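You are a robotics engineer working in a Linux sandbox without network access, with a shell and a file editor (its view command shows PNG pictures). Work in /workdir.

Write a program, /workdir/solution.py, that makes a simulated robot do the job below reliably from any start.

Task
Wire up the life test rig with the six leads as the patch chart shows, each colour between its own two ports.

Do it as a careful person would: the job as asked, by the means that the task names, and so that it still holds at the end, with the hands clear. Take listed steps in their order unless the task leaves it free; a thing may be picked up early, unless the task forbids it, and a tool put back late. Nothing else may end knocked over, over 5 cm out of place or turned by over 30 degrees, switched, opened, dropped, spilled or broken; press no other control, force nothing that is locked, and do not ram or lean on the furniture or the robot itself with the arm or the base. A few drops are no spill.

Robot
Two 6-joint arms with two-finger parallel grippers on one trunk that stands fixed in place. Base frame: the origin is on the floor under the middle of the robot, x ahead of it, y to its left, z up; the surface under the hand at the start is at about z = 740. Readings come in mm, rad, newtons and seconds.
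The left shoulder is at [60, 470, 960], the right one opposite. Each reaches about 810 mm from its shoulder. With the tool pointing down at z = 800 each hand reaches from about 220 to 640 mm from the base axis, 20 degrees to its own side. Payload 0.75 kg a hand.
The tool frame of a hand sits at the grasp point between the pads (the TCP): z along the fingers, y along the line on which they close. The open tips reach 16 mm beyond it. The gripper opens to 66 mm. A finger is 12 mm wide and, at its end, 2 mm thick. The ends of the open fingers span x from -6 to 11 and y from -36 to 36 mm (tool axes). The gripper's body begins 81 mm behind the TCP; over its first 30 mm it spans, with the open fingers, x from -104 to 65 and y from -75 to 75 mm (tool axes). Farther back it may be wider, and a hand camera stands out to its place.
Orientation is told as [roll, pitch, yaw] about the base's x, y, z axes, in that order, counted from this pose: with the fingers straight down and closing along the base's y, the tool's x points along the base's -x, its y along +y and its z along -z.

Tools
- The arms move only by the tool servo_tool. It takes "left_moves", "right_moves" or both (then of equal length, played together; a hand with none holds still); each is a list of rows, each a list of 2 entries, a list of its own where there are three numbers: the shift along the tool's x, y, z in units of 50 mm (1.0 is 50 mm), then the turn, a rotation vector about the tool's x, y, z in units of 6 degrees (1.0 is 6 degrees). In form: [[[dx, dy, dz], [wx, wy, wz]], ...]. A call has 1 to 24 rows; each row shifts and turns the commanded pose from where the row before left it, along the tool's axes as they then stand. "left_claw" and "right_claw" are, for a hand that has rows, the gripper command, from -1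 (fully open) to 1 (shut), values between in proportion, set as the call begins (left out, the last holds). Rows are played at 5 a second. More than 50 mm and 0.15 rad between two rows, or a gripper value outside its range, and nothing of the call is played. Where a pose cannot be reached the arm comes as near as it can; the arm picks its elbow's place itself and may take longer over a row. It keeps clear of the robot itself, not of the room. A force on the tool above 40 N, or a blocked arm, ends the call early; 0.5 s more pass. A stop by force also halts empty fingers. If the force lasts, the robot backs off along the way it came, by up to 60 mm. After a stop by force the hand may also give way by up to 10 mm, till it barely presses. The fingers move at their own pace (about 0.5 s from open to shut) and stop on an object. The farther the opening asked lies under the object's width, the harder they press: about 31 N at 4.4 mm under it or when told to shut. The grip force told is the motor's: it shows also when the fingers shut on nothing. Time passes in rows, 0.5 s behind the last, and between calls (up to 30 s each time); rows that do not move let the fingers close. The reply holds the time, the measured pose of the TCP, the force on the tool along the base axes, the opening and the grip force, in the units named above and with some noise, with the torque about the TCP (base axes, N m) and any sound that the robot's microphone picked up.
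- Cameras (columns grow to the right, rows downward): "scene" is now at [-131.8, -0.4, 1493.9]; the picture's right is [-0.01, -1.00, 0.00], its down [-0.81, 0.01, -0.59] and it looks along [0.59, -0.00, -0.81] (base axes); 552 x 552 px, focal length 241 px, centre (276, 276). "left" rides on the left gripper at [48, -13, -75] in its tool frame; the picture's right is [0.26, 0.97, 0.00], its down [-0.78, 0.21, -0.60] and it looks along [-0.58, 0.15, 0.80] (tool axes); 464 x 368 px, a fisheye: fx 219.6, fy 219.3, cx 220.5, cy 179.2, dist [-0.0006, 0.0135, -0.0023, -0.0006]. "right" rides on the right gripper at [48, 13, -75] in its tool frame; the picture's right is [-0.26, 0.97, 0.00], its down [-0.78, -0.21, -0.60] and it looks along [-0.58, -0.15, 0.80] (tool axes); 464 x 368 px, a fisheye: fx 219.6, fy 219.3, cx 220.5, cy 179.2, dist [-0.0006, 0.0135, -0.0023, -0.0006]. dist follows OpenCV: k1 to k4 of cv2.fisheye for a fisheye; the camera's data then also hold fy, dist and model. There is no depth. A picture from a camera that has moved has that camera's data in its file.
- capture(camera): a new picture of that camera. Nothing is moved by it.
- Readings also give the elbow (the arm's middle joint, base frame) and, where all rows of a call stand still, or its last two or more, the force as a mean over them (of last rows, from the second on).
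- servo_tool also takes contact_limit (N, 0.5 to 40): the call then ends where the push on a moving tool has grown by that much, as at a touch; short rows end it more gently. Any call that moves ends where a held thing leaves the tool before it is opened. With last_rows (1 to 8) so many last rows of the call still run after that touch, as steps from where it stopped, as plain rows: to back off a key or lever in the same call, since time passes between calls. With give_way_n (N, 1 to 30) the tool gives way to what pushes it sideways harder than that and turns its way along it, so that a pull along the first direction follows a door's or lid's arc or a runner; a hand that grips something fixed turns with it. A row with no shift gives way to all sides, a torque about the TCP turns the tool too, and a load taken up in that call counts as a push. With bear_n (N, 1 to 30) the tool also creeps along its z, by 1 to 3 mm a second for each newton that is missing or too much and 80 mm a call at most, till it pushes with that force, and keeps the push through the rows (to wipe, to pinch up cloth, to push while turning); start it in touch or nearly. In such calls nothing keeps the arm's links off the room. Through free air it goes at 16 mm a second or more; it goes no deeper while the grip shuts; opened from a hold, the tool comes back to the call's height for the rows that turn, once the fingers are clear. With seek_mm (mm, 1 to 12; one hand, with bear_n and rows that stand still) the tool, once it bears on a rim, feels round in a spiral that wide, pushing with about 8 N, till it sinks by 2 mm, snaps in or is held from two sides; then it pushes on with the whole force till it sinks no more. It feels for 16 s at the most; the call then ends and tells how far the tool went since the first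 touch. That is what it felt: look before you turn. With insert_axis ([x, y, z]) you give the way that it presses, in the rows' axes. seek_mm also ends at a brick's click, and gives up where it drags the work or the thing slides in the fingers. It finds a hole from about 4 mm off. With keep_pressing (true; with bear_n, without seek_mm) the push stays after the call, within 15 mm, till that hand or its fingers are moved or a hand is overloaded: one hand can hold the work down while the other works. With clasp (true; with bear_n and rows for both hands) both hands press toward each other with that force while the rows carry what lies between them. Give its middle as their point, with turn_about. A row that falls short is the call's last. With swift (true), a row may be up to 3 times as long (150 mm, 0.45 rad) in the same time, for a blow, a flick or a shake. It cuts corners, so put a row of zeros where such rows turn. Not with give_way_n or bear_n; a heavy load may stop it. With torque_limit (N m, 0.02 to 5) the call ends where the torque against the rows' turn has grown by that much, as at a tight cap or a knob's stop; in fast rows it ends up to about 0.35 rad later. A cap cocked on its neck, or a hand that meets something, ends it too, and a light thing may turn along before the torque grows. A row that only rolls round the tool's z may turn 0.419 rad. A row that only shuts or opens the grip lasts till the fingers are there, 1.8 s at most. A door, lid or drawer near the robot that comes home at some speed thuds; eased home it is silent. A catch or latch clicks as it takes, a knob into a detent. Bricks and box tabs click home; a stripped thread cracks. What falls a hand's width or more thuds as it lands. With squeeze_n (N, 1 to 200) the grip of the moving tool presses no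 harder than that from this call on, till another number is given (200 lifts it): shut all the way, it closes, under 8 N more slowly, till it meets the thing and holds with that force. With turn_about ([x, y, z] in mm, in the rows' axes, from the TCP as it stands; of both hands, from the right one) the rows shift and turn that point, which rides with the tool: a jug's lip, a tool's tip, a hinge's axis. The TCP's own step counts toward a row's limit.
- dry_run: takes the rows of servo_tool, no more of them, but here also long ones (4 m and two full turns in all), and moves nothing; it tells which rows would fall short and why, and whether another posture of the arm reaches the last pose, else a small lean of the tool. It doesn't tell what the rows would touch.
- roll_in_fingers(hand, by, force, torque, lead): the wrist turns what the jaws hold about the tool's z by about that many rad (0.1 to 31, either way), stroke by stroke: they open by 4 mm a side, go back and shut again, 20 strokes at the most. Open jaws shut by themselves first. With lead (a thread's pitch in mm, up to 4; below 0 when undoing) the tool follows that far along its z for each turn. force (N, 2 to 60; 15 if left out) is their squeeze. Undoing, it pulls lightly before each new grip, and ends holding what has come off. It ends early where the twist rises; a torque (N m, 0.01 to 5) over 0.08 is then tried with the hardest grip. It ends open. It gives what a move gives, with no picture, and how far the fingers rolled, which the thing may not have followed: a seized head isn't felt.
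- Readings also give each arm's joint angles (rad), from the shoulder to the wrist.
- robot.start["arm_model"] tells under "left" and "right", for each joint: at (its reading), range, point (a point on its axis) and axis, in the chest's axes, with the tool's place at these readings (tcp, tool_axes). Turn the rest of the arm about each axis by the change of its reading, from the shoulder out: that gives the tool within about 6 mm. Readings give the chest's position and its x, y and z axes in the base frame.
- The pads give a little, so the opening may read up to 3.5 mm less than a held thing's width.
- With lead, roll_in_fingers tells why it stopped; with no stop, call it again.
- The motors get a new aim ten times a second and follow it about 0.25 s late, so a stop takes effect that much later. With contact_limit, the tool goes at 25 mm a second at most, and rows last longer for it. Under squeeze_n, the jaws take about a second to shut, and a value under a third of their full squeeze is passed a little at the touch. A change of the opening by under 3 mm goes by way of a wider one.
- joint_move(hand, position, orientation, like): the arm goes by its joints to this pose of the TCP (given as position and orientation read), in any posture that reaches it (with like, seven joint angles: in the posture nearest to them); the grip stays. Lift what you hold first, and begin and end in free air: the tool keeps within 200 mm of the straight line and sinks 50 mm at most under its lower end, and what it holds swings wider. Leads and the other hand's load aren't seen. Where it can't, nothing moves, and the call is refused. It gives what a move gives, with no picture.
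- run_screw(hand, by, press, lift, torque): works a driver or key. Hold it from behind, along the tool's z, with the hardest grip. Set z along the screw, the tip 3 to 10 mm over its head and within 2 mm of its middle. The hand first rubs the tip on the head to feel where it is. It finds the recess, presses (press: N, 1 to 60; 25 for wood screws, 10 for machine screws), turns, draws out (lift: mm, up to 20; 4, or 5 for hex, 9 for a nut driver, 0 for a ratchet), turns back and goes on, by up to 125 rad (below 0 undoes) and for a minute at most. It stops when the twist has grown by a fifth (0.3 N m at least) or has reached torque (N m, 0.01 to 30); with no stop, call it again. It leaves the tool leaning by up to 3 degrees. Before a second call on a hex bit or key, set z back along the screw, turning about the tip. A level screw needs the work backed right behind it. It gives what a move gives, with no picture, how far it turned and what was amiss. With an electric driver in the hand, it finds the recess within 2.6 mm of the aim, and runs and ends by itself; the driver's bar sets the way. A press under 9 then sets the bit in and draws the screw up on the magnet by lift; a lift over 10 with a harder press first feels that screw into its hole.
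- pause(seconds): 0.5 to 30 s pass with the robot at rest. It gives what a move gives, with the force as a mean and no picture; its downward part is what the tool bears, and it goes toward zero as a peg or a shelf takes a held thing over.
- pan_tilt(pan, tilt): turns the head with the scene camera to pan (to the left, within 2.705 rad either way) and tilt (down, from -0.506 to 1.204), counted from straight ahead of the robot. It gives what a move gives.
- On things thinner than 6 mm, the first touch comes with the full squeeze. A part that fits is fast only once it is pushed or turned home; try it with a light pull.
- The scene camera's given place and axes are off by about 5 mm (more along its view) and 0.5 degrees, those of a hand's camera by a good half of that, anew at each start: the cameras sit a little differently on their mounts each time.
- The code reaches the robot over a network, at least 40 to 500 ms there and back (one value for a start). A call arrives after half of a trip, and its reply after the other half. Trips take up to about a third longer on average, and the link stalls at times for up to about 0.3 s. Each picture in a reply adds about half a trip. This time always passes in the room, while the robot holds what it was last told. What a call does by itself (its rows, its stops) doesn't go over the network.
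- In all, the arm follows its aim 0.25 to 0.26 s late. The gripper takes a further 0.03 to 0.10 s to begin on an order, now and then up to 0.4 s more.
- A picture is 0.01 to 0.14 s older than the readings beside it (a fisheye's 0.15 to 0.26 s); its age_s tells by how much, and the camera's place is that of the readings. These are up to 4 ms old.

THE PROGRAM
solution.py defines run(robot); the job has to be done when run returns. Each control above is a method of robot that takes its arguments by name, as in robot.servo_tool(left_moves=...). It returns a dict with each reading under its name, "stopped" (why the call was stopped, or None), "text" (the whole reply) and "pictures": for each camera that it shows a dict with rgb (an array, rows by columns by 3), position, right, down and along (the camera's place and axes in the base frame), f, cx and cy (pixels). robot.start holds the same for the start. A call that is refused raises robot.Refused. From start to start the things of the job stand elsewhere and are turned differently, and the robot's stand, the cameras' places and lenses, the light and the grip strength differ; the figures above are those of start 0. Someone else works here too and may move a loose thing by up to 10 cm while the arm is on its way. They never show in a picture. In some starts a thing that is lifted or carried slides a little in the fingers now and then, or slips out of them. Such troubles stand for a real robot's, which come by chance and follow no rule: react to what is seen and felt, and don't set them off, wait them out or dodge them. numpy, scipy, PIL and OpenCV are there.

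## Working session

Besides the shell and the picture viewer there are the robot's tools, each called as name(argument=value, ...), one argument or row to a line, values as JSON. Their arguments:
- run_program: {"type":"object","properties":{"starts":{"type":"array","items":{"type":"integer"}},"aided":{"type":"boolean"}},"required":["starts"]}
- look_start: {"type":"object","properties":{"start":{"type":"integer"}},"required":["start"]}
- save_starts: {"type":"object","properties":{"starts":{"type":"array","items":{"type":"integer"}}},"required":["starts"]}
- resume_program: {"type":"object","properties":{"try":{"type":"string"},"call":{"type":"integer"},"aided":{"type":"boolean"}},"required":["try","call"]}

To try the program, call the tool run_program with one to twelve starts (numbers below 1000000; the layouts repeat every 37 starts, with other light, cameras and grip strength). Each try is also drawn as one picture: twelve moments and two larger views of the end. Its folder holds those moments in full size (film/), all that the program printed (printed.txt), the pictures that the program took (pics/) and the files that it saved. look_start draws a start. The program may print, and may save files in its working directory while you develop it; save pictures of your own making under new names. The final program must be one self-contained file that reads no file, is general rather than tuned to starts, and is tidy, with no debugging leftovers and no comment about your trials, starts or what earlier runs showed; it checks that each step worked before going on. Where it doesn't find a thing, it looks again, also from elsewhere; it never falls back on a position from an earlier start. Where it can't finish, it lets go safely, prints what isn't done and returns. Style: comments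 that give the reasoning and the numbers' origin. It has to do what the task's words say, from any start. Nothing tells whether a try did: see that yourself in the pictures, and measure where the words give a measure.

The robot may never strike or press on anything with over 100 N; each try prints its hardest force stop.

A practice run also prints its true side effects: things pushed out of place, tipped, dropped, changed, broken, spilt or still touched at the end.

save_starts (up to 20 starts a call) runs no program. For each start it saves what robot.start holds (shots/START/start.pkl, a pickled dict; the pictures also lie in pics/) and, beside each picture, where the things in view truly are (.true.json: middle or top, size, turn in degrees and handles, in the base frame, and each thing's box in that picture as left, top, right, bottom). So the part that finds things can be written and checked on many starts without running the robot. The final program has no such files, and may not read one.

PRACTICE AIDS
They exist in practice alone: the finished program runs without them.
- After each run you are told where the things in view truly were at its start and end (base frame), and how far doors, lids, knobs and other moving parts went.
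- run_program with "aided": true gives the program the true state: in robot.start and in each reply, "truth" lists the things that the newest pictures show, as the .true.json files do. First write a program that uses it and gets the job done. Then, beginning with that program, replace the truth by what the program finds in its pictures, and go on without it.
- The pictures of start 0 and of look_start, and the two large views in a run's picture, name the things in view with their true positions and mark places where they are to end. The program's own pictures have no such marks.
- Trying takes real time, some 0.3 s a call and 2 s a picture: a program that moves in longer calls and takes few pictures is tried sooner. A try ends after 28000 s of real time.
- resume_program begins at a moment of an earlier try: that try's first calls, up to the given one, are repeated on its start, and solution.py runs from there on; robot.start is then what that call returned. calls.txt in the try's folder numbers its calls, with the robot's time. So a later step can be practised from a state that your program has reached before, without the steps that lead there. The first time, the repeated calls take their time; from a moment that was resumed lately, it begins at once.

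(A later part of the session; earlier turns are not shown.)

```bash
cd /workdir && cat src/k_job.py
```

```text
# ---------------------------------------------------------------------------
# The job. A lead is lifted whole by one plug, so that it comes free of the
# others, and let down where its second plug will be easy to take. Its rear
# port is served first and each box by the arm on its side: then no hand has to
# reach under or over a cable that is already in.
# ---------------------------------------------------------------------------
CABLE = 400.0
LEAD_LENGTH = 480.0  # from the middle of one plug to the tip of the other
STRAIGHT = 150.0  # so much cable is laid straight behind a plug, which it would turn otherwise
TETHER = 270.0  # how far from a seated plug its twin is carried or laid, so that the cable stays slack
WIDTH = 490.0  # so far to either side of the rig's middle the leads lie; other people's things lie beyond
JERK = (-110, -220, -330, -330, -190, -50, 90)  # heights of a shaking hand, row by row; a swift row goes 150 mm at most
TILTS = np.radians([10, -10, 25, -25, 37, -37])  # for grasps that only carry a plug


class Job:
    def __init__(self, cell):
        self.cell, self.bench, self.arms = cell, cell.bench, cell.arms
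        self.ground = None  # the bench as the head camera last saw it
        self.shunned = []  # places at which a plug could not be taken
        self.tried = []  # places at which the present lead has been laid
        self.middle = np.mean([box.pose[1] for box in self.bench.boxes])

    def sockets(self, colour, filled):
        return [s for s in self.bench.sockets if s.colour == colour and s.filled == filled]

    def room(self, places):
        return np.min([box.distance(places) for box in self.bench.boxes], axis=0)

    def shunning(self, places, more=()):
        return sum(norm(places - place, axis=-1) < 25 for place in [*self.shunned, *more])

    def whole(self, view):
        """All of the bench that the arms reach, in a picture of the head camera."""
        return Ground(view, (450, 30), (260, 600), self.bench.solids)

    def floor(self):
        """A grid of the places on the bench where leads may be put."""
        near, far = self.cell.front + 40, self.bench.chart[0] - 40
        return level_grid(((near + far) / 2, self.middle), ((far - near) / 2, WIDTH - 70), TABLE + THICK / 2, 20.0)

    def on_floor(self, values, places):
        """Values given on that grid, at any places; beyond it they rise by 10 for each mm."""
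        cells = (self.floor()[0, 0, :2] - places[..., :2]) / 20
        within = np.clip(cells, 0, np.subtract(values.shape, 1))
        return ndimage.map_coordinates(values, np.moveaxis(within, -1, 0), order=1) + 200 * norm(cells - within, axis=-1)

    # ---- which port, by which arm ----

    def course(self, colour):
        """The lead's empty sockets in the order in which they are served, each with its arm: the one on
        the side of the lead's rear box (of the narrower, if it has two), wherever that reaches."""
        front, *rear = sorted(self.bench.boxes, key=lambda box: box.pose[0])
        home = min((s.box for s in self.bench.sockets if s.colour == colour), key=lambda box: (box is front, box.size[1]))
        arms = self.arms if home.pose[1] == max(box.pose[1] for box in rear) else self.arms[::-1]
        course = []
        for socket in sorted(self.sockets(colour, False), key=lambda s: (s.box is front, norm(s.place - arms[0].shoulder))):
            able = [arm for arm in arms if upright_posture(self.bench, arm, socket) is not None]
            if not able:
                raise Trouble("no arm reaches the port")
            course.append((socket, able[0]))
        return course

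    def order(self):
        """The leads from the middle of the rear row outward, so that each hand works away from its finished cables."""
        rear = sorted(self.bench.boxes, key=lambda box: box.pose[0])[1:]
        middle = np.mean([box.pose[1] for box in rear])
        ends = {}
        for socket in self.bench.sockets:
            ends.setdefault(socket.colour, []).extend([socket.place[1] - middle] * (socket.box in rear))
        return sorted(ends, key=lambda colour: (len(ends[colour]) < 2, sum(ends[colour]) > 0, abs(sum(ends[colour]))))

    # ---- finding a plug ----

    def credit(self, plug):
        """How surely a match is a plug. A lone plug scores over 0.8 from close by and one in a heap over 0.6,
        but other people's parts score up to 0.7."""
        return plug.score - 0.2 * (abs(plug.place[1] - self.middle) > WIDTH) - (self.room(plug.place) < 0)

    def inspect(self, colour, place, arms):
        """The plugs of a colour round a place, as a hand sees them from close by, and that ground."""
        for pitch, arm in itertools.product((10, -5, -20, -35), arms):
            q = self.cell.vantage(arm, place, 215, (pitch,), (0, 30, -30))
            if q is not None:
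                self.cell.travel(arm, q, opening=66)
                tag("inspect")
                ground = Ground(arm.look(), place, (85, 85), self.bench.solids + [Fingers(arm)])
                plugs = ground.plugs(colour)
                note("inspect", arm.side, place, [(p.place[:2], p.angle, p.score) for p in plugs])
                return [plug for plug in plugs if self.credit(plug) > 0.6], ground
        return [], None

    def search(self, colour, hint):
        """Give the plugs of a colour, one close look after another."""
        if hint and not self.cell.jolted:
            yield self.inspect(colour, *hint)
        self.ground = self.whole(self.cell.overview())
        candidates, tried = [plug for plug in self.ground.plugs(colour) if self.credit(plug) > 0], []
        note("scene", colour, [(p.place[:2], p.angle, p.score) for p in candidates[:5]])
        for candidate in sorted(candidates, key=lambda plug: 0.05 * self.shunning(plug.place) - self.credit(plug)):
            near = all(norm(candidate.place - s.place) < CABLE for s in self.sockets(colour, True))
            if near and len(tried) < 4 and all(norm(candidate.place - place) > 50 for place in tried):
                tried.append(candidate.place)
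                yield self.inspect(colour, candidate.place, sorted(self.arms, key=lambda arm: norm(arm.shoulder - candidate.place)))

    # ---- planning ----

    def givers(self, plug):
        """The grasps in which a plug can be lifted at all, with a cost for leaning and for having little to spare."""
        grasps, pose = [Grasp(arm, turn, tilt) for tilt in TILTS for turn in (0, np.pi) for arm in self.arms], ([plug.place], [plug.angle])
        return {grasp: 40 * abs(grasp.tilt) + 250 * (not grasp.possible(self.bench, *pose)[0])
                for grasp in grasps if grasp.possible(self.bench, *pose, SPARE / 3, 0)[0]}

    def poses(self):
        """All ways for a plug to lie on the bench: a grid of places and angles."""
        grid, angles = self.floor(), np.arange(-np.pi, np.pi, np.pi / 12)
        return np.repeat(grid[:, :, None], len(angles), 2), np.broadcast_to(angles, (*grid.shape[:2], len(angles)))

    def chances(self, grasps, places, turns, wanted, caution=1.5):
        """How likely one of these grasps will take a plug that is meant to lie so, for the `wanted` ones. When
        a plug is let go, the cable shifts it by some 6 mm and turns it by a third of a radian."""
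        fits, wanted = np.zeros(turns.shape, bool), ndimage.maximum_filter(wanted, (3, 3, 7), mode=("nearest", "nearest", "wrap"))
        for grasp in grasps:
            untried = wanted & ~fits
            fits[untried] = grasp.possible(self.bench, places[untried], turns[untried], SPARE / 2, 4)
        return ndimage.gaussian_filter(fits * 1.0, np.multiply((0.45, 0.45, 1.2), caution), mode=("nearest", "nearest", "wrap"))

    def staging(self, plug, givers, taker):
        """Where to lay a plug so that the taker can bring it to a port, or at least can lift it if it could not
        so far. Gives the cost, the grasp for carrying it there and the plug as it is to lie (infinite, None, None if there is no way)."""
        best = np.inf, None, None
        if not givers:
            return best
        places, turns = self.poses()
        tips = places + (BODY / 2 + PIN) * heading(turns)
        room = np.minimum(self.room(places), self.room(tips))
        free = (room > 18) & (tips[..., 0] > self.cell.front + 25)
        free &= np.any([norm(places - arm.shoulder, axis=-1) < 750 for arm in {grasp.arm for grasp in givers}], axis=0)
        cost = (2 * np.maximum(55 - room, 0) + 0.1 * norm(places - plug.place, axis=-1)
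                + 900 * self.ground.clutter(places, 20, plug.colour) + 300 * self.shunning(places, self.tried))
        # The cable turns a plug till the pin points away from where it comes from.
        anchors = self.sockets(plug.colour, True)
        for anchor in anchors:
            free &= norm(places - anchor.place, axis=-1) < TETHER + 25
            cost += 120 * wrap(turns - bearing(places - anchor.place)) ** 2
        chances = self.chances([Grasp(taker)], places, turns, free)
        if all(grasp.arm is not taker for grasp in givers):
            lifts = [Grasp(taker, turn, tilt) for tilt in TILTS for turn in (0, np.pi)]
            chances = np.maximum(chances, 0.65 * self.chances(lifts, places, turns, free, 1))
        free &= chances > 0.05
        places, turns, cost = places[free], turns[free], (cost + 700 * (1 - chances))[free]
        trails = {arm: self.trails(plug.colour, arm, plug.place, places, turns)[0] for arm in {grasp.arm for grasp in givers} if not anchors}
        for grasp, awkward in givers.items():
            q, reached = grasp.arm.joints_for(*grasp.pose(places, turns))
            if anchors:
                # Spinning the wrist twists the cable.
                total = cost + 6 * (q[:, 5] - (grasp.arm.q if self.cell.held else grasp.joints(plug, 0))[5]) ** 2
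            else:
                total = cost + trails[grasp.arm]
            total = np.where(reached, total + awkward, np.inf)
            worth = np.argsort(total)[:min(600, np.sum(total < best[0]))]
            fits = worth[grasp.possible(self.bench, places[worth], turns[worth], room=8)]
            if len(fits):
                best = total[fits[0]], grasp, Plug(plug.colour, places[fits[0]], turns[fits[0]], 1.0)
        note("staging", best[0])
        return best

    def landing_costs(self, colour, arm, start):
        """For each place of the floor, how bad it is for letting down the second plug of a lead that hangs over `start`."""
        places = self.floor()
        reach = norm((places - arm.shoulder)[..., :2], axis=-1)
        # It swings and lands up to 4 cm off, and on its way it must not catch on a box.
        passing = np.min([self.room(start + (places - start) * t) for t in np.linspace(0.2, 1, 9)], axis=0)
        return (0.15 * np.maximum(75 - self.room(places), 0) ** 2 + 4 * np.maximum(self.cell.front + 75 - places[..., 0], 0)
                + 900 * self.ground.clutter(places, 25, colour) + 2 * np.maximum(-passing, 0) + 5 * np.maximum(reach - 640, 0))

    def landing_for_port(self, colour, arm, start, socket, taker):
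        """Where the second plug is best left while the first goes into a socket, for the taker to fetch it."""
        places, turns = self.poses()
        out = (places[:, :, 0] - socket.place) * [1, 1, 0]
        outward = np.abs(wrap(turns - bearing(out)[..., None])) <= np.pi / 24
        cost = 700 * (1 - (self.chances([Grasp(taker)], places, turns, outward) * outward).max(-1))
        # From the hand over the port, the cable reaches 280 mm along the bench.
        cost += 9 * np.maximum(norm(out, axis=-1) - 280, 0) + 1.5 * np.maximum(250 - norm(out, axis=-1), 0)
        # The cable is to run neither under the hand nor over another box.
        back = bearing(-arm.pose(upright_posture(self.bench, arm, socket))[1][:, 2])
        cost += 200 * np.maximum(0.9 - np.abs(wrap(bearing(out) - back)), 0)
        for t in (0.4, 0.6, 0.8):
            cost += 25 * sum(box.distance(socket.place + t * out) < 0 for box in self.bench.boxes if box is not socket.box)
        # It touches down a little farther out, and is drawn straight from there.
        costs, touches = self.landing_costs(colour, arm, start), places[:, :, 0] + 45 * unit(out)
        best = np.unravel_index((cost + (costs + self.on_floor(costs, touches)) / 2).argmin(), cost.shape)
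        return places[best][0], touches[best]

    def trails(self, colour, arm, start, places, turns):
        """For plugs that are to lie so, the cost of the best way to lay out the cable, and where the second plug
        then lands. All of the cable is laid out, since slack curls into loops; it may bend once."""
        bends, short = np.array(list(itertools.product(np.arange(-1.6, 1.61, 0.2), (0, 40, 80)))).T
        bend = (places - STRAIGHT * heading(turns))[:, None]
        ends = bend - (LEAD_LENGTH + 10 - STRAIGHT - short)[:, None] * heading(turns[:, None] + bends)
        cost = self.on_floor(self.landing_costs(colour, arm, start), ends) + 50 * bends ** 2 + 0.03 * short ** 2
        floor = self.floor()
        under = 50 * np.clip(1 - self.room(floor) / 15, 0, 4) + 150 * self.ground.clutter(floor, 12, colour)
        for points in [bend + t * (places[:, None] - bend) for t in (0.3, 0.6)] + [bend + t * (ends - bend) for t in np.arange(0, 1, 0.2)]:
            # A cable may lie nearer to the bench's edge than a plug.
            cost += self.on_floor(under, points + np.clip(floor[-1, 0, 0] - points[..., :1], 0, 25) * [1, 0, 0])
        return cost.min(1), ends[np.arange(len(ends)), cost.argmin(1)]

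    def plan(self, plugs, ground, taker):
        """Choose a plug and a grasp. Gives them with the plug as it is to be laid first, or with None to go straight on."""
        options = []
        for plug in plugs:
            beside = plug.place + corners((-12, -4, 4), (-13, -9, 0, 9, 13), (0,)) @ rot_z(plug.angle).T
            cost = 3 * (1 - self.credit(plug)) + 5 * ground.clutter(beside, 2, plug.colour).mean() + 0.8 * self.shunning(plug.place)
            direct = Grasp(taker).possible(self.bench, [plug.place], [plug.angle], SPARE / 2, 4)[0]
            # If it cannot be laid for the taker, the other arm may lay it better for itself first.
            options += [(cost, plug, None)] * bool(direct) + [(cost + (1.5 if arm is taker else 6), plug, arm) for arm in self.arms]
        least, best = np.inf, None
        for _, plug, arm in sorted(options, key=lambda option: option[0]):
            # Beyond a cost of 1000 the cable would not come to lie on free ground.
            if least < 1000 or best and self.tried and arm not in (None, taker):
                break
            cost, grasp, laid = self.staging(plug, self.givers(plug), arm) if arm else (0, Grasp(taker), None)
            if cost < least:
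                least, best = cost, (plug, grasp, laid)
        return best

    # ---- taking, carrying and laying ----

    def touch_down(self, grasp, plug, opening=None):
        """Lower the fingertips on to the bench, so that their height is certain, and stop pressing.
< truncated lines 232-235 >
....angle)[0])[2] < 10.5:
            # The farther the arm reaches, the softer it is and the deeper it has to aim.
            arm.move(grasp.joints(plug, -2 - norm((plug.place - arm.shoulder)[:2]) / 120), step=5)
        arm.play([arm.rest()])
        miss = arm.pose()[0] - grasp.pose(plug.place, plug.angle)[0]
        note("touch", miss @ rot_z(plug.angle))
        return miss[2]

    @staticmethod
    def neighbours(ground, plug):
        """How far from a plug's left and right side the next plug begins, and whether anything at all lies within the jaws."""
        across, gaps, crowded = np.arange(8, 28.0), [], False
        for side in (1, -1):
            beside = plug.place + corners((-14, -8, -2, 4), side * across, (0,)) @ rot_z(plug.angle).T
            taken = ground.clutter(beside, 0.8).reshape(4, -1)
            # What is 7 mm wide is no cable.
            wide = np.lib.stride_tricks.sliding_window_view(np.sort(taken, axis=0)[-2] > 0.5, 7).all(1)
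            gaps.append(across[wide.argmax()] - THICK / 2 if wide.any() else np.inf)
            crowded |= taken[:, 2:7].max() > 0.5
        return np.array(gaps), crowded

    def reach_down(self, grasp, plug, earlier):
        """Set the fingertips down on either side of a plug, each in the middle of the room that it has there;
        where a finger hides that room, the gaps seen `earlier` count. Gives the plug as last seen, the
        fingertips' height, and whether something else lies between them."""
        arm, doubted = grasp.arm, self.shunning(plug.place) > 1
        # The fingers come down to about 1.7 mm sideways, and a narrow gap may take several tries.
        dithers = [0, 1.5, -1.5, 0.5]
        for _ in range(6):
            self.cell.travel(arm, grasp.joints(plug, HOVER), opening=JAWS)
            tag("hover")
            ground = Ground(arm.look(), plug.place, (22, 22), self.bench.solids + [Fingers(arm)])
            seen = [match for match in ground.plugs(plug.colour) if match.score > 0.52]
            note("hover", [(((p.place - plug.place) @ rot_z(plug.angle))[:2], wrap(p.angle - plug.angle), p.score) for p in seen])
            # Glare can hide a plug from so close; if it was found here twice, the fingers will tell.
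            if not seen and not doubted:
                raise Trouble("the plug is gone")
            before, plug = plug, min(seen or [plug], key=lambda other: norm(other.place - plug.place))
            if not grasp.possible(self.bench, [plug.place], [plug.angle], 0, -3)[0]:
                raise Trouble("the plug lies otherwise than it seemed")
            if norm(plug.place - before.place) > 12 or abs(wrap(plug.angle - before.angle)) > 0.25:
                earlier = np.inf
                continue
            gaps, crowded = self.neighbours(ground, plug)
            left, right = np.clip(np.where(np.isinf(gaps), earlier, gaps) / 2 - 0.7, 0.3, (JAWS - THICK) / 2)
            note("gaps", gaps, earlier, crowded)
            aim = plug.shifted(0, (left - right) / 2 + dithers.pop(0))
            height = self.touch_down(grasp, aim, THICK + left + right)
            # The bench's height is known to 3 mm; a cable is 4 mm thick, and another plug 13.
            if height < 8.5:
                return plug, height, crowded
            arm.move(grasp.joints(aim, HOVER), step=15)
            if not dithers:
                break
        raise Trouble("the fingers do not get down beside the plug")

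    def pick(self, grasp, plug, ground):
        """Take a plug that was seen on this ground. Gives the grip, or None if it will do for carrying only."""
        arm = grasp.arm
        self.shunned.append(plug.place)
        plug, height, crowded = self.reach_down(grasp, plug, self.neighbours(ground, plug)[0])
        arm.play([arm.aim], opening=0)
        # The pads give by 1 mm on a plug. On its edge it is 4 mm wider, and so it is with a cable beside
        # it; that is left lying if the fingers close higher up.
        wide = arm.reading("opening") >= 14
        if wide and crowded:
            arm.play([arm.aim], opening=JAWS)
            arm.move(grasp.joints(plug, 14), step=15)
            arm.move(grasp.joints(plug, height + 5), step=5)
            arm.play([arm.aim], opening=0)
        width, grip = arm.reading("opening"), grasp.grip(plug, *arm.pose(), wide)
        if not 10 < width < 18.5:
            arm.play([arm.aim], opening=JAWS)
            arm.move(grasp.joints(plug, HOVER), step=15)
            raise Trouble(f"the fingers closed to {width} mm, not on a plug")
        self.shunned.pop()
        self.cell.held = grasp
        if not grasp.for_plugging or height > 5 or wide and crowded:
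            return None
        self.cell.travel(arm, grasp.joints(plug, HOVER))
        tag("grip", grip)
        first = grip.tip.copy()  # DEV
        grip.take(arm.look(), *arm.pose())
        grip.on_edge = arm.reading("opening") >= 14
        contrast = grip.measure((5, 3.5), 0.45, 14)
        note("grip", first, grip.tip, grip.lean - LEAN, contrast, width)
        return grip

    def hang(self, place, goal):
        """Hold the lead up so that its second plug hangs 6 cm over a place. The cable keeps some of every bend
        and twist, so the tail points down as far as it can without a turn on the way to the joint angles `goal`.
        Gives the bench as the head camera then sees it."""
        grasp = self.cell.held
        arm, out = grasp.arm, unit((place - grasp.arm.shoulder) * [1, 1, 0])
        *angles, astray = np.array(list(itertools.product(bearing(out) + np.arange(-1.5, 1.6, 0.3), np.pi - np.arange(0.5, 1.6, 0.2),
                                                          np.arange(-3, 3.1, 0.25), (-120, -80, -40, 0, 40, 80)))).T
        axes = Rotation.from_euler("ZYZ", np.transpose(angles)).as_matrix()
        tail = -axes @ grasp.axes[0]
        level, rise = tail * [1, 1, 0], 1 + tail[:, 2:]
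        # The stiff cable bows out from the tail, the wider and the longer the more that points up.
        tcp = place * [1, 1, 0] + astray[:, None] * out - 35 * rise * unit(level) - 15 * level + (TABLE + LEAD_LENGTH + 55 - 45 * rise) * UP
        q, reached = arm.joints_for(tcp, axes, SPARE / 2)
        reached &= (norm((tcp - HAND * axes[..., 2] - arm.shoulder)[:, :2], axis=1) > 130) & (q[:, 4] > 0.5)
        twist = np.arccos(np.clip(axes[..., 1] @ arm.pose(goal)[1][:, 1], -1, 1))
        cost = np.arccos(np.clip(-tail[:, 2], -1, 1)) ** 2 + 3 * twist ** 2 + 0.15 * np.sum((q - goal) ** 2, 1) + (astray / 25) ** 2
        if not reached.any():
            raise Trouble("the lead cannot be lifted here")
        best = np.where(reached, cost, np.inf).argmin()
        note("hang", q[best], "tail", tail[best], "twist", twist[best], astray[best])
        self.cell.travel(arm, q[best])
        tag("hang")
        return self.whole(self.cell.head_picture())

    def burdened(self, colour, before, after):
        """Whether another lead has come along with the hanging one, from one picture to the next."""
        below = np.linspace(TABLE * UP, (TABLE + 250) * UP, 8) + self.cell.held.arm.pose()[0] * [1, 1, 0]
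        near = norm(after.grid[:, :, None] - after.view.on_level(after.view.pixels(below), TABLE), axis=-1).min(-1) < 130
        # The hand itself is black.
        others = {s.colour for s in self.bench.sockets if not s.filled} - {colour, "black"}
        new = [after.evidence[other] - 1.5 * cv2.dilate(before.evidence[other], np.ones((7, 7))) for other in others]
        area = max([np.sum(near & (image > 0.3)) for image in new], default=0) * after.step ** 2
        note("RIDER" if area > 400 else "rider", area)
        # A lead covers 2500 mm^2 or more of the picture; moving shadows and glints make up to 250.
        return area > 400

    def shake(self, goal):
        """Leads that lay woven wind round each other when one is lifted. Over an open place, let them sink on
        to the bench and jerk the held one up: each jerk strips the other some way down. Gives the last picture."""
        arm, floor = self.cell.held.arm, self.floor()
        room = np.min([self.room(floor), floor[..., 0] - self.cell.front, WIDTH + 50 - np.abs(floor[..., 1] - self.middle)], axis=0)
        cost = 0.3 * np.abs(norm((floor - arm.shoulder)[..., :2], axis=-1) - 380) - np.minimum(room, 170)
        self.hang(floor.reshape(-1, 3)[cost.argmin()], goal)
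        tcp = arm.pose()[0]
        way = [arm.passing(arm.q, tcp + height * UP) for height in JERK]
        way = [arm.aim + q - arm.q for q in way if q is not None]
        if way and self.cell.room(arm, way, 16) > 20:
            arm.play(way * 6 + [arm.aim] * 3, swift=True)
        tag("shaken")
        return self.whole(self.cell.head_picture())

    def paying_out(self, colour, start, landing, end, goal):
        """Lift the whole lead where it lies and carry it over a landing place. Gives the way on to above
        `end`, along which the second plug touches down and the cable is laid out."""
        way, last = unit((end - landing) * [1, 1, 0]), norm((end - landing)[:2])
        before = self.hang(start, goal)
        for left in reversed(range(6)):
            after = self.hang(landing - 25 * way, goal)
            if not left or not self.burdened(colour, before, after):
                break
            before = self.shake(goal)
        tcp = self.cell.held.arm.pose()[0]
        bow, taut = (tcp - landing + 25 * way) * [1, 1, 0], tcp[2] - TABLE - 70
        lengths = np.linspace(25, last, 4)[:, None]
        heights = np.minimum(np.sqrt(np.maximum(taut ** 2 - lengths ** 2, 0)) - 25, LEAD_LENGTH + 80 - lengths)
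        return list(landing + lengths * way + bow * (1 - lengths / last) + UP * np.maximum(heights, CRUISE - TABLE))

    def overhead(self, anchor, end, beyond=0.0):
        """Places on an arch over the lead's seated plug. Carried along it, the cable is lifted clear and
        cannot catch on the other plugs. By going `beyond` the end, its slack falls away from the arm."""
        arm = self.cell.held.arm
        aside = np.cross(UP, unit((end - anchor.place) * [1, 1, 0]))
        places = np.linspace(arm.pose()[0], end + beyond * aside * np.sign(aside @ (end - arm.shoulder)), 6)[1:] * [1, 1, 0]
        if self.room(places).min() > 20:
            return []
        heights = np.sqrt(np.maximum(TETHER ** 2 - norm((places - anchor.place)[:, :2], axis=1) ** 2, 0))
        return list(places + UP * np.maximum(anchor.place[2] + BODY + heights, CRUISE)[:, None])

    def lay(self, laid):
        grasp = self.cell.held
        arm, anchors, start = grasp.arm, self.sockets(laid.colour, True), grasp.arm.pose()[0]
        self.tried.append(laid.place)
        if anchors:
            via = self.overhead(anchors[0], laid.place)[:-1]
        else:
            landing = self.trails(laid.colour, arm, start, laid.place[None], np.array([laid.angle]))[1][0]
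            note("land at", landing)
            via = self.paying_out(laid.colour, start, landing, laid.shifted(-STRAIGHT, 0).place, grasp.joints(laid, HOVER))
        # Coming in along the pin draws the cable straight, so that it does not turn the plug afterwards.
        behind = laid.shifted(-45, 0)
        first = behind if grasp.possible(self.bench, [behind.place], [behind.angle], room=12)[0] else laid
        self.cell.travel(arm, grasp.joints(first, HOVER), via=via)
        self.touch_down(grasp, laid)
        arm.play([arm.aim], opening=JAWS)
        self.cell.held = None
        arm.move(grasp.joints(laid, HOVER), step=15)
        tag("laid")  # DEV
        self.cell.link.capture("scene")  # DEV

    def lay_ready(self, colour, taker):
        """Lay the held plug where the taker can grip it afresh. Gives where to look for it."""
        grasp = self.cell.held
        laid = self.staging(Plug(colour, grasp.arm.pose()[0], 0.0, 1.0), {grasp: 0}, taker)[2]
        if not laid:
            raise Trouble("no room to lay the plug")
        note("lay", laid.place[:2], laid.angle)
        self.lay(laid)
        return laid.place, [taker, grasp.arm]

    def let_go(self, colour):
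        """Free the hand after trouble. Gives where to look for the plug, if it was laid down in good order."""
        for _ in range(2):
            if self.cell.held and self.cell.held.arm.reading("opening") > 8:
                try:
                    return self.lay_ready(colour, self.cell.held.arm)
                except Trouble as trouble:
                    note("TROUBLE laying", trouble)
        if self.cell.held:
            arm, self.cell.held = self.cell.held.arm, None
            arm.play([arm.rest()], opening=JAWS)
        return None

    # ---- the whole ----

    def advance(self, colour, hint):
        """Plug in one plug of a lead, or lay it ready. Gives where to look next, if that is known."""
        for plugs, ground in self.search(colour, hint):
            (socket, taker), *later = self.course(colour)
            plan = self.plan(plugs, ground, taker)
            if plan:
                break
        else:
            raise Trouble("no plug to be had")
        plug, grasp, laid = plan
        note("plan", str(socket), grasp.arm.side, plug.place[:2], plug.angle, grasp.tilt, laid and (laid.place[:2], laid.angle, taker.side))
        grip = self.pick(grasp, plug, ground)
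        if laid:
            self.lay(laid)
            return laid.place, [taker, grasp.arm]
        if not grip:
            return self.lay_ready(colour, taker)
        insertion = Insertion(self.cell, taker, socket, grip)
        note("insert", insertion.posture)
        if later:
            place, landing = self.landing_for_port(colour, taker, plug.place, socket, later[0][1])
            note("land at", landing, place)
            via, hint = self.paying_out(colour, plug.place, landing, socket.place, insertion.posture), (place, [later[0][1], taker])
        else:
            via, hint = self.overhead(self.sockets(colour, True)[0], socket.place, 55), None
        insertion.approach(via)
        insertion.run()
        return hint

    def wire(self, colour):
        hint, troubles = None, 0
        self.shunned, self.tried = [], []
        for _ in range(12):
            if not self.sockets(colour, False) or troubles > 4:
                return
            note("==", colour)
            try:
                hint = self.advance(colour, hint)
            except Trouble as trouble:
                note("TROUBLE", trouble)
                troubles += 1
                hint = self.let_go(colour)

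    def work(self):
        """Wire all leads. One that gives trouble waits till the others are out of its way."""
        for _ in range(3):
            for colour in self.order():
                self.wire(colour)
            with contextlib.suppress(Trouble):
                self.cell.overview()
                if all(socket.filled for socket in self.bench.sockets):
                    return
```

```bash
cd /workdir && sed -n 228,238p src/k_job.py; cat src/g_hand.py src/h_held.py src/i_cell.py
```

```text
    # ---- taking, carrying and laying ----

    def touch_down(self, grasp, plug, opening=None):
        """Lower the fingertips on to the bench, so that their height is certain, and stop pressing.
        Gives how far above the bench they stand."""
        arm = grasp.arm
        stopped = arm.move(grasp.joints(plug, 20), step=15, opening=opening) or arm.move(grasp.joints(plug, 6), step=9)
        if not stopped and (arm.pose()[0] - grasp.pose(plug.place, plug.angle)[0])[2] < 10.5:
            # The farther the arm reaches, the softer it is and the deeper it has to aim.
            arm.move(grasp.joints(plug, -2 - norm((plug.place - arm.shoulder)[:2]) / 120), step=5)
        arm.play([arm.rest()])
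# ---------------------------------------------------------------------------
# The hand, and what stands in its way.
# ---------------------------------------------------------------------------
FINGERTIP = 16.0  # beyond the TCP
# A lying plug is taken with the hand leaning back over its cable. At 37 degrees the bracket on
# the hand's back clears the bench then, and the camera clears the panels once the plug is upright.
TILT = rad(37)
LEAN = np.pi / 2 - TILT  # between such a plug and the fingers
JAWS = 27  # opening for a plug: 7 mm to spare a side, and the next plug lies 25 mm off
HOVER = 40  # from this height the hand takes its last look at a plug and comes straight down


@functools.lru_cache(None)
def hand_shape(sign, opening):
    """The hand's convex parts in its own axes, and points spread over them.

    Fingers, camera, rail, motor and bracket, as measured in pictures of one hand by the other.
    """
    finger = np.r_[corners((-6, 7), (0, 2), (FINGERTIP,)), corners((-21, 21), (2, 24), (-32,)),
                   corners((-30, 30), (2, 29), (-62,)), corners((-22, 22), (4, 29), (-85,))] + [0, opening / 2, 0]
    parts = [finger, finger * [1, -1, 1], corners((42, 66), (13 * sign - 10, 13 * sign + 10), (-93, -73)),
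             corners((-32, 30), (-77, 77), (-112, -79)), corners((-36, 30), (-36, 36), (-235, -112)),
             corners((-110, -32), (-26, 26), (-148, -96))]
    cloud = np.array([a + (b - a) * t for part in parts for a, b in itertools.combinations(part, 2) for t in np.linspace(0, 1, 7)])
    solids = [Solid(part) for part in parts]
    # Only points on the parts' edges matter, and one for each 8 mm of them.
    cloud = cloud[np.any([(np.abs(solid.heights(cloud)) < 0.01).sum(1) * (solid.gap(cloud) < 0.01) > 1 for solid in solids], axis=0)]
    return solids, np.concatenate([*parts, cloud[np.unique(np.round(cloud / 8), axis=0, return_index=True)[1]]])


class Fingers:
    """What a hand's own fingers hide from its camera."""

    def __init__(self, arm):
        self.tcp, self.axes = arm.pose()
        self.parts = hand_shape(arm.sign, round(arm.reading("opening")))[0][:2]

    def hides(self, eye, points, margin):
        eye, points = (eye - self.tcp) @ self.axes, (points - self.tcp) @ self.axes
        return np.any([part.hides(eye, points, margin) for part in self.parts], axis=0)


class Socket:
    """A port, the colour that the chart gives it, and whether its plug is in."""

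    def __init__(self, box, name):
        self.box, self.name, self.colour, self.filled = box, name, None, False

    def __str__(self):
        return f"{self.colour} lead in {self.box.name} {self.name}"

    @property
    def place(self):
        return self.box.port(self.name)

    def outline(self):
        """Points on a plug that stands here."""
        return self.place + np.r_[corners((-6.5, 0, 6.5), (-6.5, 0, 6.5), (15, BODY)), corners((-3, 3), (-3, 3), (BODY + 10,))]


class Bench:
    """The boxes, their sockets, the chart and the robot's own stand."""

    def __init__(self, boxes):
        self.boxes, self.chart, self.solids = boxes, None, []
        self.sockets = [Socket(box, name) for box in boxes for name in box.ports]

    def rebuild(self):
        self.solids = [Solid(box.to_base(corners(*[(-d / 2, d / 2) for d in box.size[:2]], (-box.size[2], 0)))) for box in self.boxes]
        # The chart is placed by the head camera alone, so it is taken 15 mm nearer and wider.
        sheet = on_sheet(self.chart - [15, 0, 0], corners((-SHEET[0] / 2 - 15, SHEET[0] / 2 + 15), (0, SHEET[1] + 15), (0,))[:, :2])
        self.solids.append(Solid(np.r_[sheet, sheet * [1, 1, 0] + TABLE * UP]))
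        # The robot's stand is 95 mm higher than the bench and ends 175 mm ahead of its middle.
        self.solids.append(Solid(corners((-300, 180), (-800, 800), (600, 838))))

    def audit(self, found):
        """Note the ports that these matches show empty. Beside a plug a port's ring correlates by 0.9 at the most."""
        for socket, (box, mark, _, correlation) in itertools.product(self.sockets, found):
            if socket.filled and box is socket.box and norm(mark - box.ports[socket.name]) < 3 and correlation > 0.95:
                note("AUDIT", str(socket), correlation)
                socket.filled = False

    def clearance(self, arm, tcp, axes, opening):
        """How far a hand in one or many poses stays from boxes, chart, stand and the plugs that are in."""
        parts, cloud = hand_shape(arm.sign, opening)
        cloud = tcp[..., None, :] + cloud @ np.swapaxes(axes, -1, -2)
        points = [box.to_base(corners(*[(-d / 2, d / 2) for d in box.size[:2]], (0,))) for box in self.boxes]
        points = (np.concatenate(points + [s.outline() for s in self.sockets if s.filled]) - tcp[..., None, :]) @ axes
        return np.min([solid.gap(cloud).min(-1) for solid in self.solids] + [part.gap(points).min(-1) for part in parts], axis=0)


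class Grasp:
    """A way to take a lying plug: the fingertips stand on the bench on either side of its middle. The camera
    is on the pin's side (turn 0) or the cable's (turn pi), and the hand leans away from the camera by `tilt`."""

    def __init__(self, arm, turn=0.0, tilt=TILT):
        self.arm, self.turn, self.tilt, self.axes = arm, turn, tilt, tool_axes(np.pi + turn, tilt)
        self.for_plugging = turn == 0 and tilt == TILT

    def pose(self, place, angle, lift=0.0):
        axes = np.stack([heading(angle), heading(angle + np.pi / 2), heading(angle) * 0 + UP], -1) @ self.axes
        # A leaning finger stands on its corner, 6 mm off its middle.
        return place - FINGERTIP * axes[..., 2] + (6 * abs(np.sin(self.tilt)) - THICK / 2 + lift) * UP, axes

    def joints(self, plug, lift):
        q, reached = self.arm.joints_for(*self.pose(plug.place, plug.angle, lift), spare=0)
        if not reached:
            raise Trouble("the plug lies out of reach")
        return q

    def possible(self, bench, places, angles, spare=SPARE, room=6):
        """For which of these lying plugs the arm reaches this grasp, with room for the hand on its way down."""
        poses = [self.pose(np.array(places), np.array(angles), lift) for lift in (0, HOVER)]
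        (low, low_ok), (high, high_ok) = (self.arm.joints_for(*pose, spare) for pose in poses)
        fits = low_ok & high_ok & (norm(high - low, axis=1) < 1)
        for tcp, axes in poses:
            for part in np.array_split(np.flatnonzero(fits), fits.sum() // 200 + 1):
                fits[part] = bench.clearance(self.arm, tcp[part], axes[part], JAWS) > room
        return fits

    def grip(self, plug, tcp, axes, on_edge=False):
        """The grip that the hand gets on a plug if it closes in this pose."""
        # That the fingertips stand on the bench fixes the height better than the readings do. Plugs
        # seen seated in their ports show that they then sit 2.9 mm farther up the pads than drawn.
        height, along = self.pose(plug.place, plug.angle)[0][2] - 2.9 - 2 * on_edge, heading(plug.angle) @ axes
        return Grip((plug.tip - np.r_[tcp[:2], height]) @ axes * [1, 0, 1], np.arctan2(along[0], along[2]), on_edge)


def upright_posture(bench, arm, socket, grip=None):
    """The best joint angles for pushing a plug into a socket; None if there are none."""
    grasp, plug = Grasp(arm), Plug(None, np.zeros(3), 0.0, 1.0)
    grip, best = grip or grasp.grip(plug, *grasp.pose(plug.place, plug.angle)), (None, -np.inf)
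    for yaw in np.arange(-1.2, 1.21, 0.08):
        axes = tool_axes(yaw, -np.arcsin(grip.upright[0]))
        q, reached = arm.joints_for(socket.place - axes @ grip.tip, axes)
        if reached:
            room = bench.clearance(arm, *arm.pose(arm.bring(q, grip.tip, socket.place - PIN * UP)), 20)
            # A bent elbow and a bent wrist are steadier; a straight wrist spins the forearm at the least change of pose.
            merit = min(room, 7) / 2 + 4 * min(q[2], 1.1) + 4 * min(q[4], 0.6) - 0.3 * abs(q[3]) - 0.5 * abs(yaw - socket.box.pose[2])
            # The cables rise straight out of the plugs that are in, and should not be pressed.
            for stub in ((s.place + np.outer((60, 80, 100), UP) - arm.pose(q)[0]) @ axes for s in bench.sockets if s.filled):
                merit -= max(25 - min(part.gap(stub).min() for part in hand_shape(arm.sign, 20)[0]), 0) / 25
            if room > 2 and max(abs(q[3]), abs(q[5])) < 2.6 and merit > best[1]:
                best = (q, merit)
    return best[0]
def held_edges(near, on_edge):
    """Stretches of a held plug's outline, as seen from the side `near` of the fingers' middle plane.

    Points count along the plug from its tip, across it, and toward the camera; the body's edges are
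    rounded by about 1 mm. Gives the points and a weight for each stretch. The tip's weigh most, and
    an edge that goes on beyond the tip counts against the fit.
    """
    edges = [((0, -0.7, 0), (0, 0.7, 0), 1.9)]
    for side in (-1, 1):
        for s, across, weight in ((-14.5, (2, 5), 1.5), (-43.7, (4, 5.3), 0.5)):
            edges.append((*[(s, side * t, 8.3 - t if on_edge else 6) for t in across], weight))
        rim = (8.1 * side, 0) if on_edge else (6.1 * side, -5 * side * near)
        edges += [((a, *rim), (b, *rim), 0.5) for a, b in ((-16, -22), (-24, -32), (-35, -42))]
        edges += [((a, 1.7 * side, 0), (b, 1.7 * side, 0), weight) for a, b, weight in ((-2, -5.5, 1), (-5.5, -9, 1), (1.5, 4, -0.6))]
        edges += [((-1.6, 1.6 * side, 0), (-0.2, 0.7 * side, 0), 1.3), ((-46, 3.3 * side, 0), (-53, 2.6 * side, 0), 0.3)]
    return np.array([np.linspace(a, b, 5) for a, b, _ in edges]), np.array([edge[2] for edge in edges])


class Grip:
    """A plug in the fingers: its pin's tip in the tool's axes, and its angle to the tool's z."""

    def __init__(self, tip, lean, on_edge=False):
        self.tip, self.lean, self.on_edge = np.array(tip, float), lean, on_edge
        self.view, self.slopes = None, []

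    @property
    def upright(self):
        """The line of the tool that is to point straight down: the plug's, as far as the camera clears the panel."""
        return self.frame(min(self.lean, LEAN + 0.03))[0]

    @staticmethod
    def frame(lean):
        return np.array([rot_y(lean)[:, 2], [0, 1, 0], rot_y(lean)[:, 0]])

    def take(self, view, tcp, axes):
        """Keep a picture. The camera rides on the hand, so all pictures show the plug at one place,
        each before another background."""
        self.view = View(view.picture, (view.position - tcp) @ axes, axes.T @ view.axes)
        light = cv2.GaussianBlur(20 * np.sqrt(view.rgb.astype(np.float32) + 4), (0, 0), 0.7)
        self.slopes = [[cv2.Sobel(light, cv2.CV_32F, 1 - k, k) / 8 for k in (0, 1)], *self.slopes[:2]]

    def measure(self, slack, pivot, hinge):
        """Fit the outline to the pictures. The plug may lie off by `slack` along and across itself, and be
        pivoted by up to `pivot` about the point `hinge` mm behind its tip."""
        ways = self.frame(self.lean)[:2]
        points, weights = held_edges(np.sign((self.view.position - self.tip)[1]), self.on_edge)
        step, pivots = 0.3 if slack[0] > 3 else 0.2, np.arange(-pivot, pivot + 0.01, 0.03)
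        # A kinked cable can hold a lying plug's tail up, but hardly its pin.
        pivots = pivots[(self.lean + pivots > LEAN - 0.46) & (self.lean + pivots < LEAN + 0.16)]
        shifts = level_grid((0, 0), step * np.round(np.add(slack, step) / step), 0, step)[..., :2]
        tips = [self.tip + hinge * (self.frame(self.lean + turn) - self.frame(self.lean))[0] for turn in pivots]
        scores = np.zeros((len(pivots), *shifts.shape[:2]))
        ages = 0.6 ** np.arange(len(self.slopes))
        for score, tip, turn in zip(scores, tips, pivots):
            outline = tip + points @ self.frame(self.lean + turn)
            lines = unit(self.view.pixels(outline[:, -1]) - self.view.pixels(outline[:, 0]))
            pixels = self.view.pixels(outline.reshape(-1, 3) + shifts.reshape(-1, 1, 2) @ ways).astype(np.float32)
            for slopes, share in zip(self.slopes, ages / ages.sum()):
                # Slopes are averaged with their signs, so that print behind the plug cancels out.
                right, down = (cv2.remap(slope, pixels, None, cv2.INTER_LINEAR).reshape(-1, *points.shape).mean(2) for slope in slopes)
                contrast = np.sqrt(norm(right * lines[:, 1:] - down * lines[:, :1], axis=2) + 1) @ weights / weights.sum()
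                score += share * contrast.reshape(score.shape)
        likely = scores * (1 - 0.04 * np.sum((shifts / slack) ** 2, -1) - 0.04 * (pivots[:, None, None] / (pivot + 0.01)) ** 2)
        inner = likely[:, 1:-1, 1:-1]
        k, y, x = np.add(np.unravel_index(inner.argmax(), inner.shape), (0, 1, 1))
        self.tip = tips[k] + (shifts[0, 0] - step * peak_of(scores[k], y, x)[::-1]) @ ways
        self.lean += pivots[k]
        return float(scores[k, y, x])
# ---------------------------------------------------------------------------
# Moving about, and getting to know the bench.
# ---------------------------------------------------------------------------
CRUISE = TABLE + 195  # the fingers pass over the arches of the leads that are in
HEAD_POSES = [(0.0, 0.94), (0.1, 1.04), (-0.1, 0.84), (-0.2, 1.0), (0.2, 0.88)]  # pan and tilt; the first shows the whole bench


class Cell:
    """The robot at its bench. One arm works at a time while the other is parked."""

    def __init__(self, link, boxes):
        self.link, self.bench = link, Bench(boxes)
        self.arms = [Arm(link, "left"), Arm(link, "right")]
        self.parked = set()
        self.head_shift = np.zeros(6)  # what the head camera's given pose is off by
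        self.front = None  # x of the bench's front edge
        self.held = None  # the grasp in which a plug is held
        self.jolted = False  # whether something has happened that may have shifted a box

    def park_pose(self, arm):
        # Above and beside the leads: out of the other arm's way and out of the head camera's view.
        return arm.joints_for(np.array([290.0, -500.0 * arm.sign, 1020.0]), tool_axes(0))[0]

    def park(self, arm):
        if arm not in self.parked:
            self.travel(arm, self.park_pose(arm))
            self.parked.add(arm)

    def raised(self, arm, q):
        tcp, axes = arm.pose(q)
        if tcp[2] > CRUISE - 10:
            return q
        above = np.r_[tcp[:2], CRUISE]
        straight, reached = arm.joints_for(above, axes, spare=0)
        return straight if reached and norm(straight - q) < 0.9 else arm.bring(q, np.zeros(3), above)

    def routes(self, arm, goal, via):
        """Ways to a goal, the best first: straight if it is near, else up, across and down; by nearer
        and higher places if the chart or the stand is in the way."""
        (a, a_axes), (b, b_axes) = arm.pose(), arm.pose(goal)
        up, down = self.raised(arm, arm.q), self.raised(arm, goal)
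        detours = [[np.r_[min(a[0], b[0]) - back, (a[1] + b[1]) / 2, max(CRUISE + 30, (a[2] + b[2]) / 2)]] for back in (0, 90)]
        if not via and norm((a - b)[:2]) < 90 and norm(goal - arm.q) < 1.2 and min(a[2], b[2]) < TABLE + 80:
            yield [goal]
        for places in [via] * bool(via) + [[]] + detours:
            between = [arm.passing(q, place) for q, place in zip(np.linspace(up, down, len(places) + 2)[1:], places)]
            route = [arm.q, up, *[q for q in between if q is not None], down, goal]
            yield [q for before, q in zip(route, route[1:]) if q is not before] or [goal]

    def room(self, arm, route, opening):
        """The least clearance of the hand on a route from where it stands."""
        way = [arm.q] + [q for a, b in zip([arm.q, *route], route) for q in arm.way(a, b, 45)]
        return self.bench.clearance(arm, *map(np.array, zip(*map(arm.pose, way))), opening).min()

    def travel(self, arm, goal, opening=None, via=()):
        for other in self.arms:
            if other is not arm:
                self.park(other)
        self.parked.discard(arm)
        width = int(max(arm.reading("opening"), opening or 0) / 4 + 1) * 4
        if arm.adrift:
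            note("adrift")
            arm.move(self.raised(arm, arm.q))
            arm.jump(arm.q)
        for dodge in ([-70, 0, 5], [-30, -70 * arm.sign, 5], [-30, 70 * arm.sign, 5], None):
            start, best = arm.q, (-np.inf, None)
            enough = min(25, *[self.bench.clearance(arm, *arm.pose(q), width) - 3 for q in (start, goal)])
            for route in self.routes(arm, goal, list(via)):
                best = max(best, (self.room(arm, route, width), route), key=lambda option: option[0])
                if best[0] >= enough:
                    break
            if best[0] < min(enough, 0):
                raise Trouble("no free way for the hand")
            stopped = arm.move(*best[1], step=32 if self.held else 44, opening=opening)
            if self.held and arm.reading("opening") < 8:
                raise Trouble("the plug slipped out of the fingers")
            if not stopped:
                # Friction and sag keep a joint within 0.05 rad of its aim.
                arm.adrift |= np.abs(arm.aim - arm.q - LEAD.mean(0)).max() > 0.06
                return
            note("travel stopped", stopped)
            # Most likely a cable has caught. Pulling on would drag a box, so go back, and slip out on the level.
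            self.jolted = True
            passed = np.argmin([norm(arm.pose(q)[0] - arm.pose()[0]) for q in best[1]])
            arm.move(*best[1][:passed][::-1], start)
            if self.held or dodge is None:
                break
            tcp, axes = arm.pose()
            aside = arm.passing(arm.q, tcp + rot_z(bearing(tcp - arm.shoulder)) @ dodge)
            if aside is not None and self.room(arm, [aside], width) > min(enough, 2):
                arm.move(aside, step=15)
        raise Trouble(stopped)

    def vantage(self, arm, target, distance, pitches, turns):
        """Joint angles from which the hand camera sees a place past its own fingers; None if there are none."""
        camera, sight = np.array([48, 13 * arm.sign, -75]), unit(np.array([-0.2, 0, 1]))
        for pitch, turn in itertools.product(pitches, turns):
            axes = tool_axes(bearing(target - arm.shoulder) - arm.sign * rad(turn), rad(pitch))
            tcp = target - axes @ (camera + distance * sight)
            q, reached = arm.joints_for(tcp, axes)
            if reached and self.bench.clearance(arm, tcp, axes, 68) > 25:
                return q
        return None

    def head_picture(self):
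        return View(self.link.capture("scene")).moved(self.head_shift)

    def head_view(self):
        for arm in self.arms:
            self.park(arm)
        return self.head_picture()

    def overview(self):
        """A picture of the bench by the head camera. The boxes are measured anew if one has moved."""
        view = self.head_view()
        for box in self.bench.boxes:
            score, pose = spot_box(view, box, box.pose, (25, 25, 0.09))
            # A panel under its leads still correlates by 0.5, and is placed to 3 mm and 0.04 rad.
            if score < 0.4 or norm(pose[:2] - box.pose[:2]) > 7 or abs(pose[2] - box.pose[2]) > 0.07:
                note("MOVED", box.name, score, pose - box.pose)
                self.jolted = True
        if self.jolted:
            for box in self.bench.boxes:
                box.pose = spot_box(view, box, box.pose, (150, 150, 0.51))[1]
            self.bench.rebuild()
            self.survey()
            view = self.head_view()
        return view

    def survey(self):
        """Place the boxes and both arms to a millimetre, from eight close looks."""
        bench, self.jolted = self.bench, False
        survey, (front, *rear) = Survey(bench.boxes, self.arms), sorted(bench.boxes, key=lambda box: box.pose[0])
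        # The hand keeps above the arches of the leads.
        distance = 240 if any(socket.filled for socket in bench.sockets) else 200
        for arm in self.arms:
            near, far = sorted(rear, key=lambda box: arm.sign * box.pose[1])
            middles = [box.to_base(np.zeros(3)) for box in (front, near, far)]
            for target, pitches, turns in ((middles[0], (10, 0, -10, -20, -30), (45, 30)), (middles[1], (-10, -20, -30), (-10, 0)),
                                           ((middles[1] + middles[2]) / 2, (-45, -55), (25, 35, 15)), (middles[0], (-45, -55), (-25, -35, 0, 25))):
                q = self.vantage(arm, target, distance, pitches, turns)
                if q is not None:
                    self.travel(arm, q, opening=66)
                    tag("survey")
                    located = locate(arm.look(), bench.boxes, 8, 0.08)
                    note("survey", located and len(located[1]))
                    if located:
                        survey.add(arm, *located)
                        survey.fit(5)
                        bench.audit(located[1])
        if len({sight[0] for sight in survey.sights}) < len(self.arms):
            raise Trouble("the hands do not see the boxes")
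        survey.fit()
        shift = np.mean([box.pose for box in bench.boxes] - survey.first, axis=0)[:2]
        self.head_shift[:2] += shift
        bench.chart[:2] += shift
        bench.rebuild()
        note("boxes", [box.pose for box in bench.boxes], "shift", self.head_shift[:2], [arm.error for arm in self.arms])

    def turn_head(self, pan, tilt):
        self.link.call("pan_tilt", pan=pan, tilt=tilt)
        self.link.call("pause", seconds=0.5)
        return self.head_view()

    def prepare(self):
        """Find the boxes and read the chart. Its letters are 4 pixels high, so the evidence of several
        poses of the head is added up till the reading is clear."""
        bench, missing, evidence = self.bench, list(self.bench.boxes), (0, 0)
        for arm in self.arms:
            arm.jump(self.park_pose(arm))
            self.parked.add(arm)
        for pose in HEAD_POSES:
            view = self.turn_head(*pose)
            # A bare panel correlates by 0.75 or more, the chart by 0.45.
            for box in list(missing):
                score, box.pose = spot_box(view, box)
                note(box.name, score, box.pose)
                if score > 0.6:
                    missing.remove(box)
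            front, *rear = sorted(bench.boxes, key=lambda box: box.pose[0])
            score, chart = spot_chart(view, np.mean([box.pose for box in rear], axis=0))
            if score > 0.35 and not missing:
                bench.chart = chart if bench.chart is None else bench.chart
                evidence = [a + b for a, b in zip(evidence, chart_evidence(view, chart, bench.boxes))]
                (bar_rows, bar_lead), (port_rows, port_lead) = map(best_match, evidence)
                note("chart", score, chart, bar_lead, port_lead, port_rows)
                if min(bar_lead, port_lead) > 0.25:
                    break
        if bench.chart is None:
            raise Trouble("the boxes and the chart are not to be seen")
        colours = dict(zip(bar_rows, BARS))
        for socket, row in zip(bench.sockets, port_rows):
            socket.colour = colours[row]
        self.front = front_edge(self.turn_head(*HEAD_POSES[0]), front.pose[0] - 75)
        note("front", self.front)
        bench.rebuild()
        self.survey()
```

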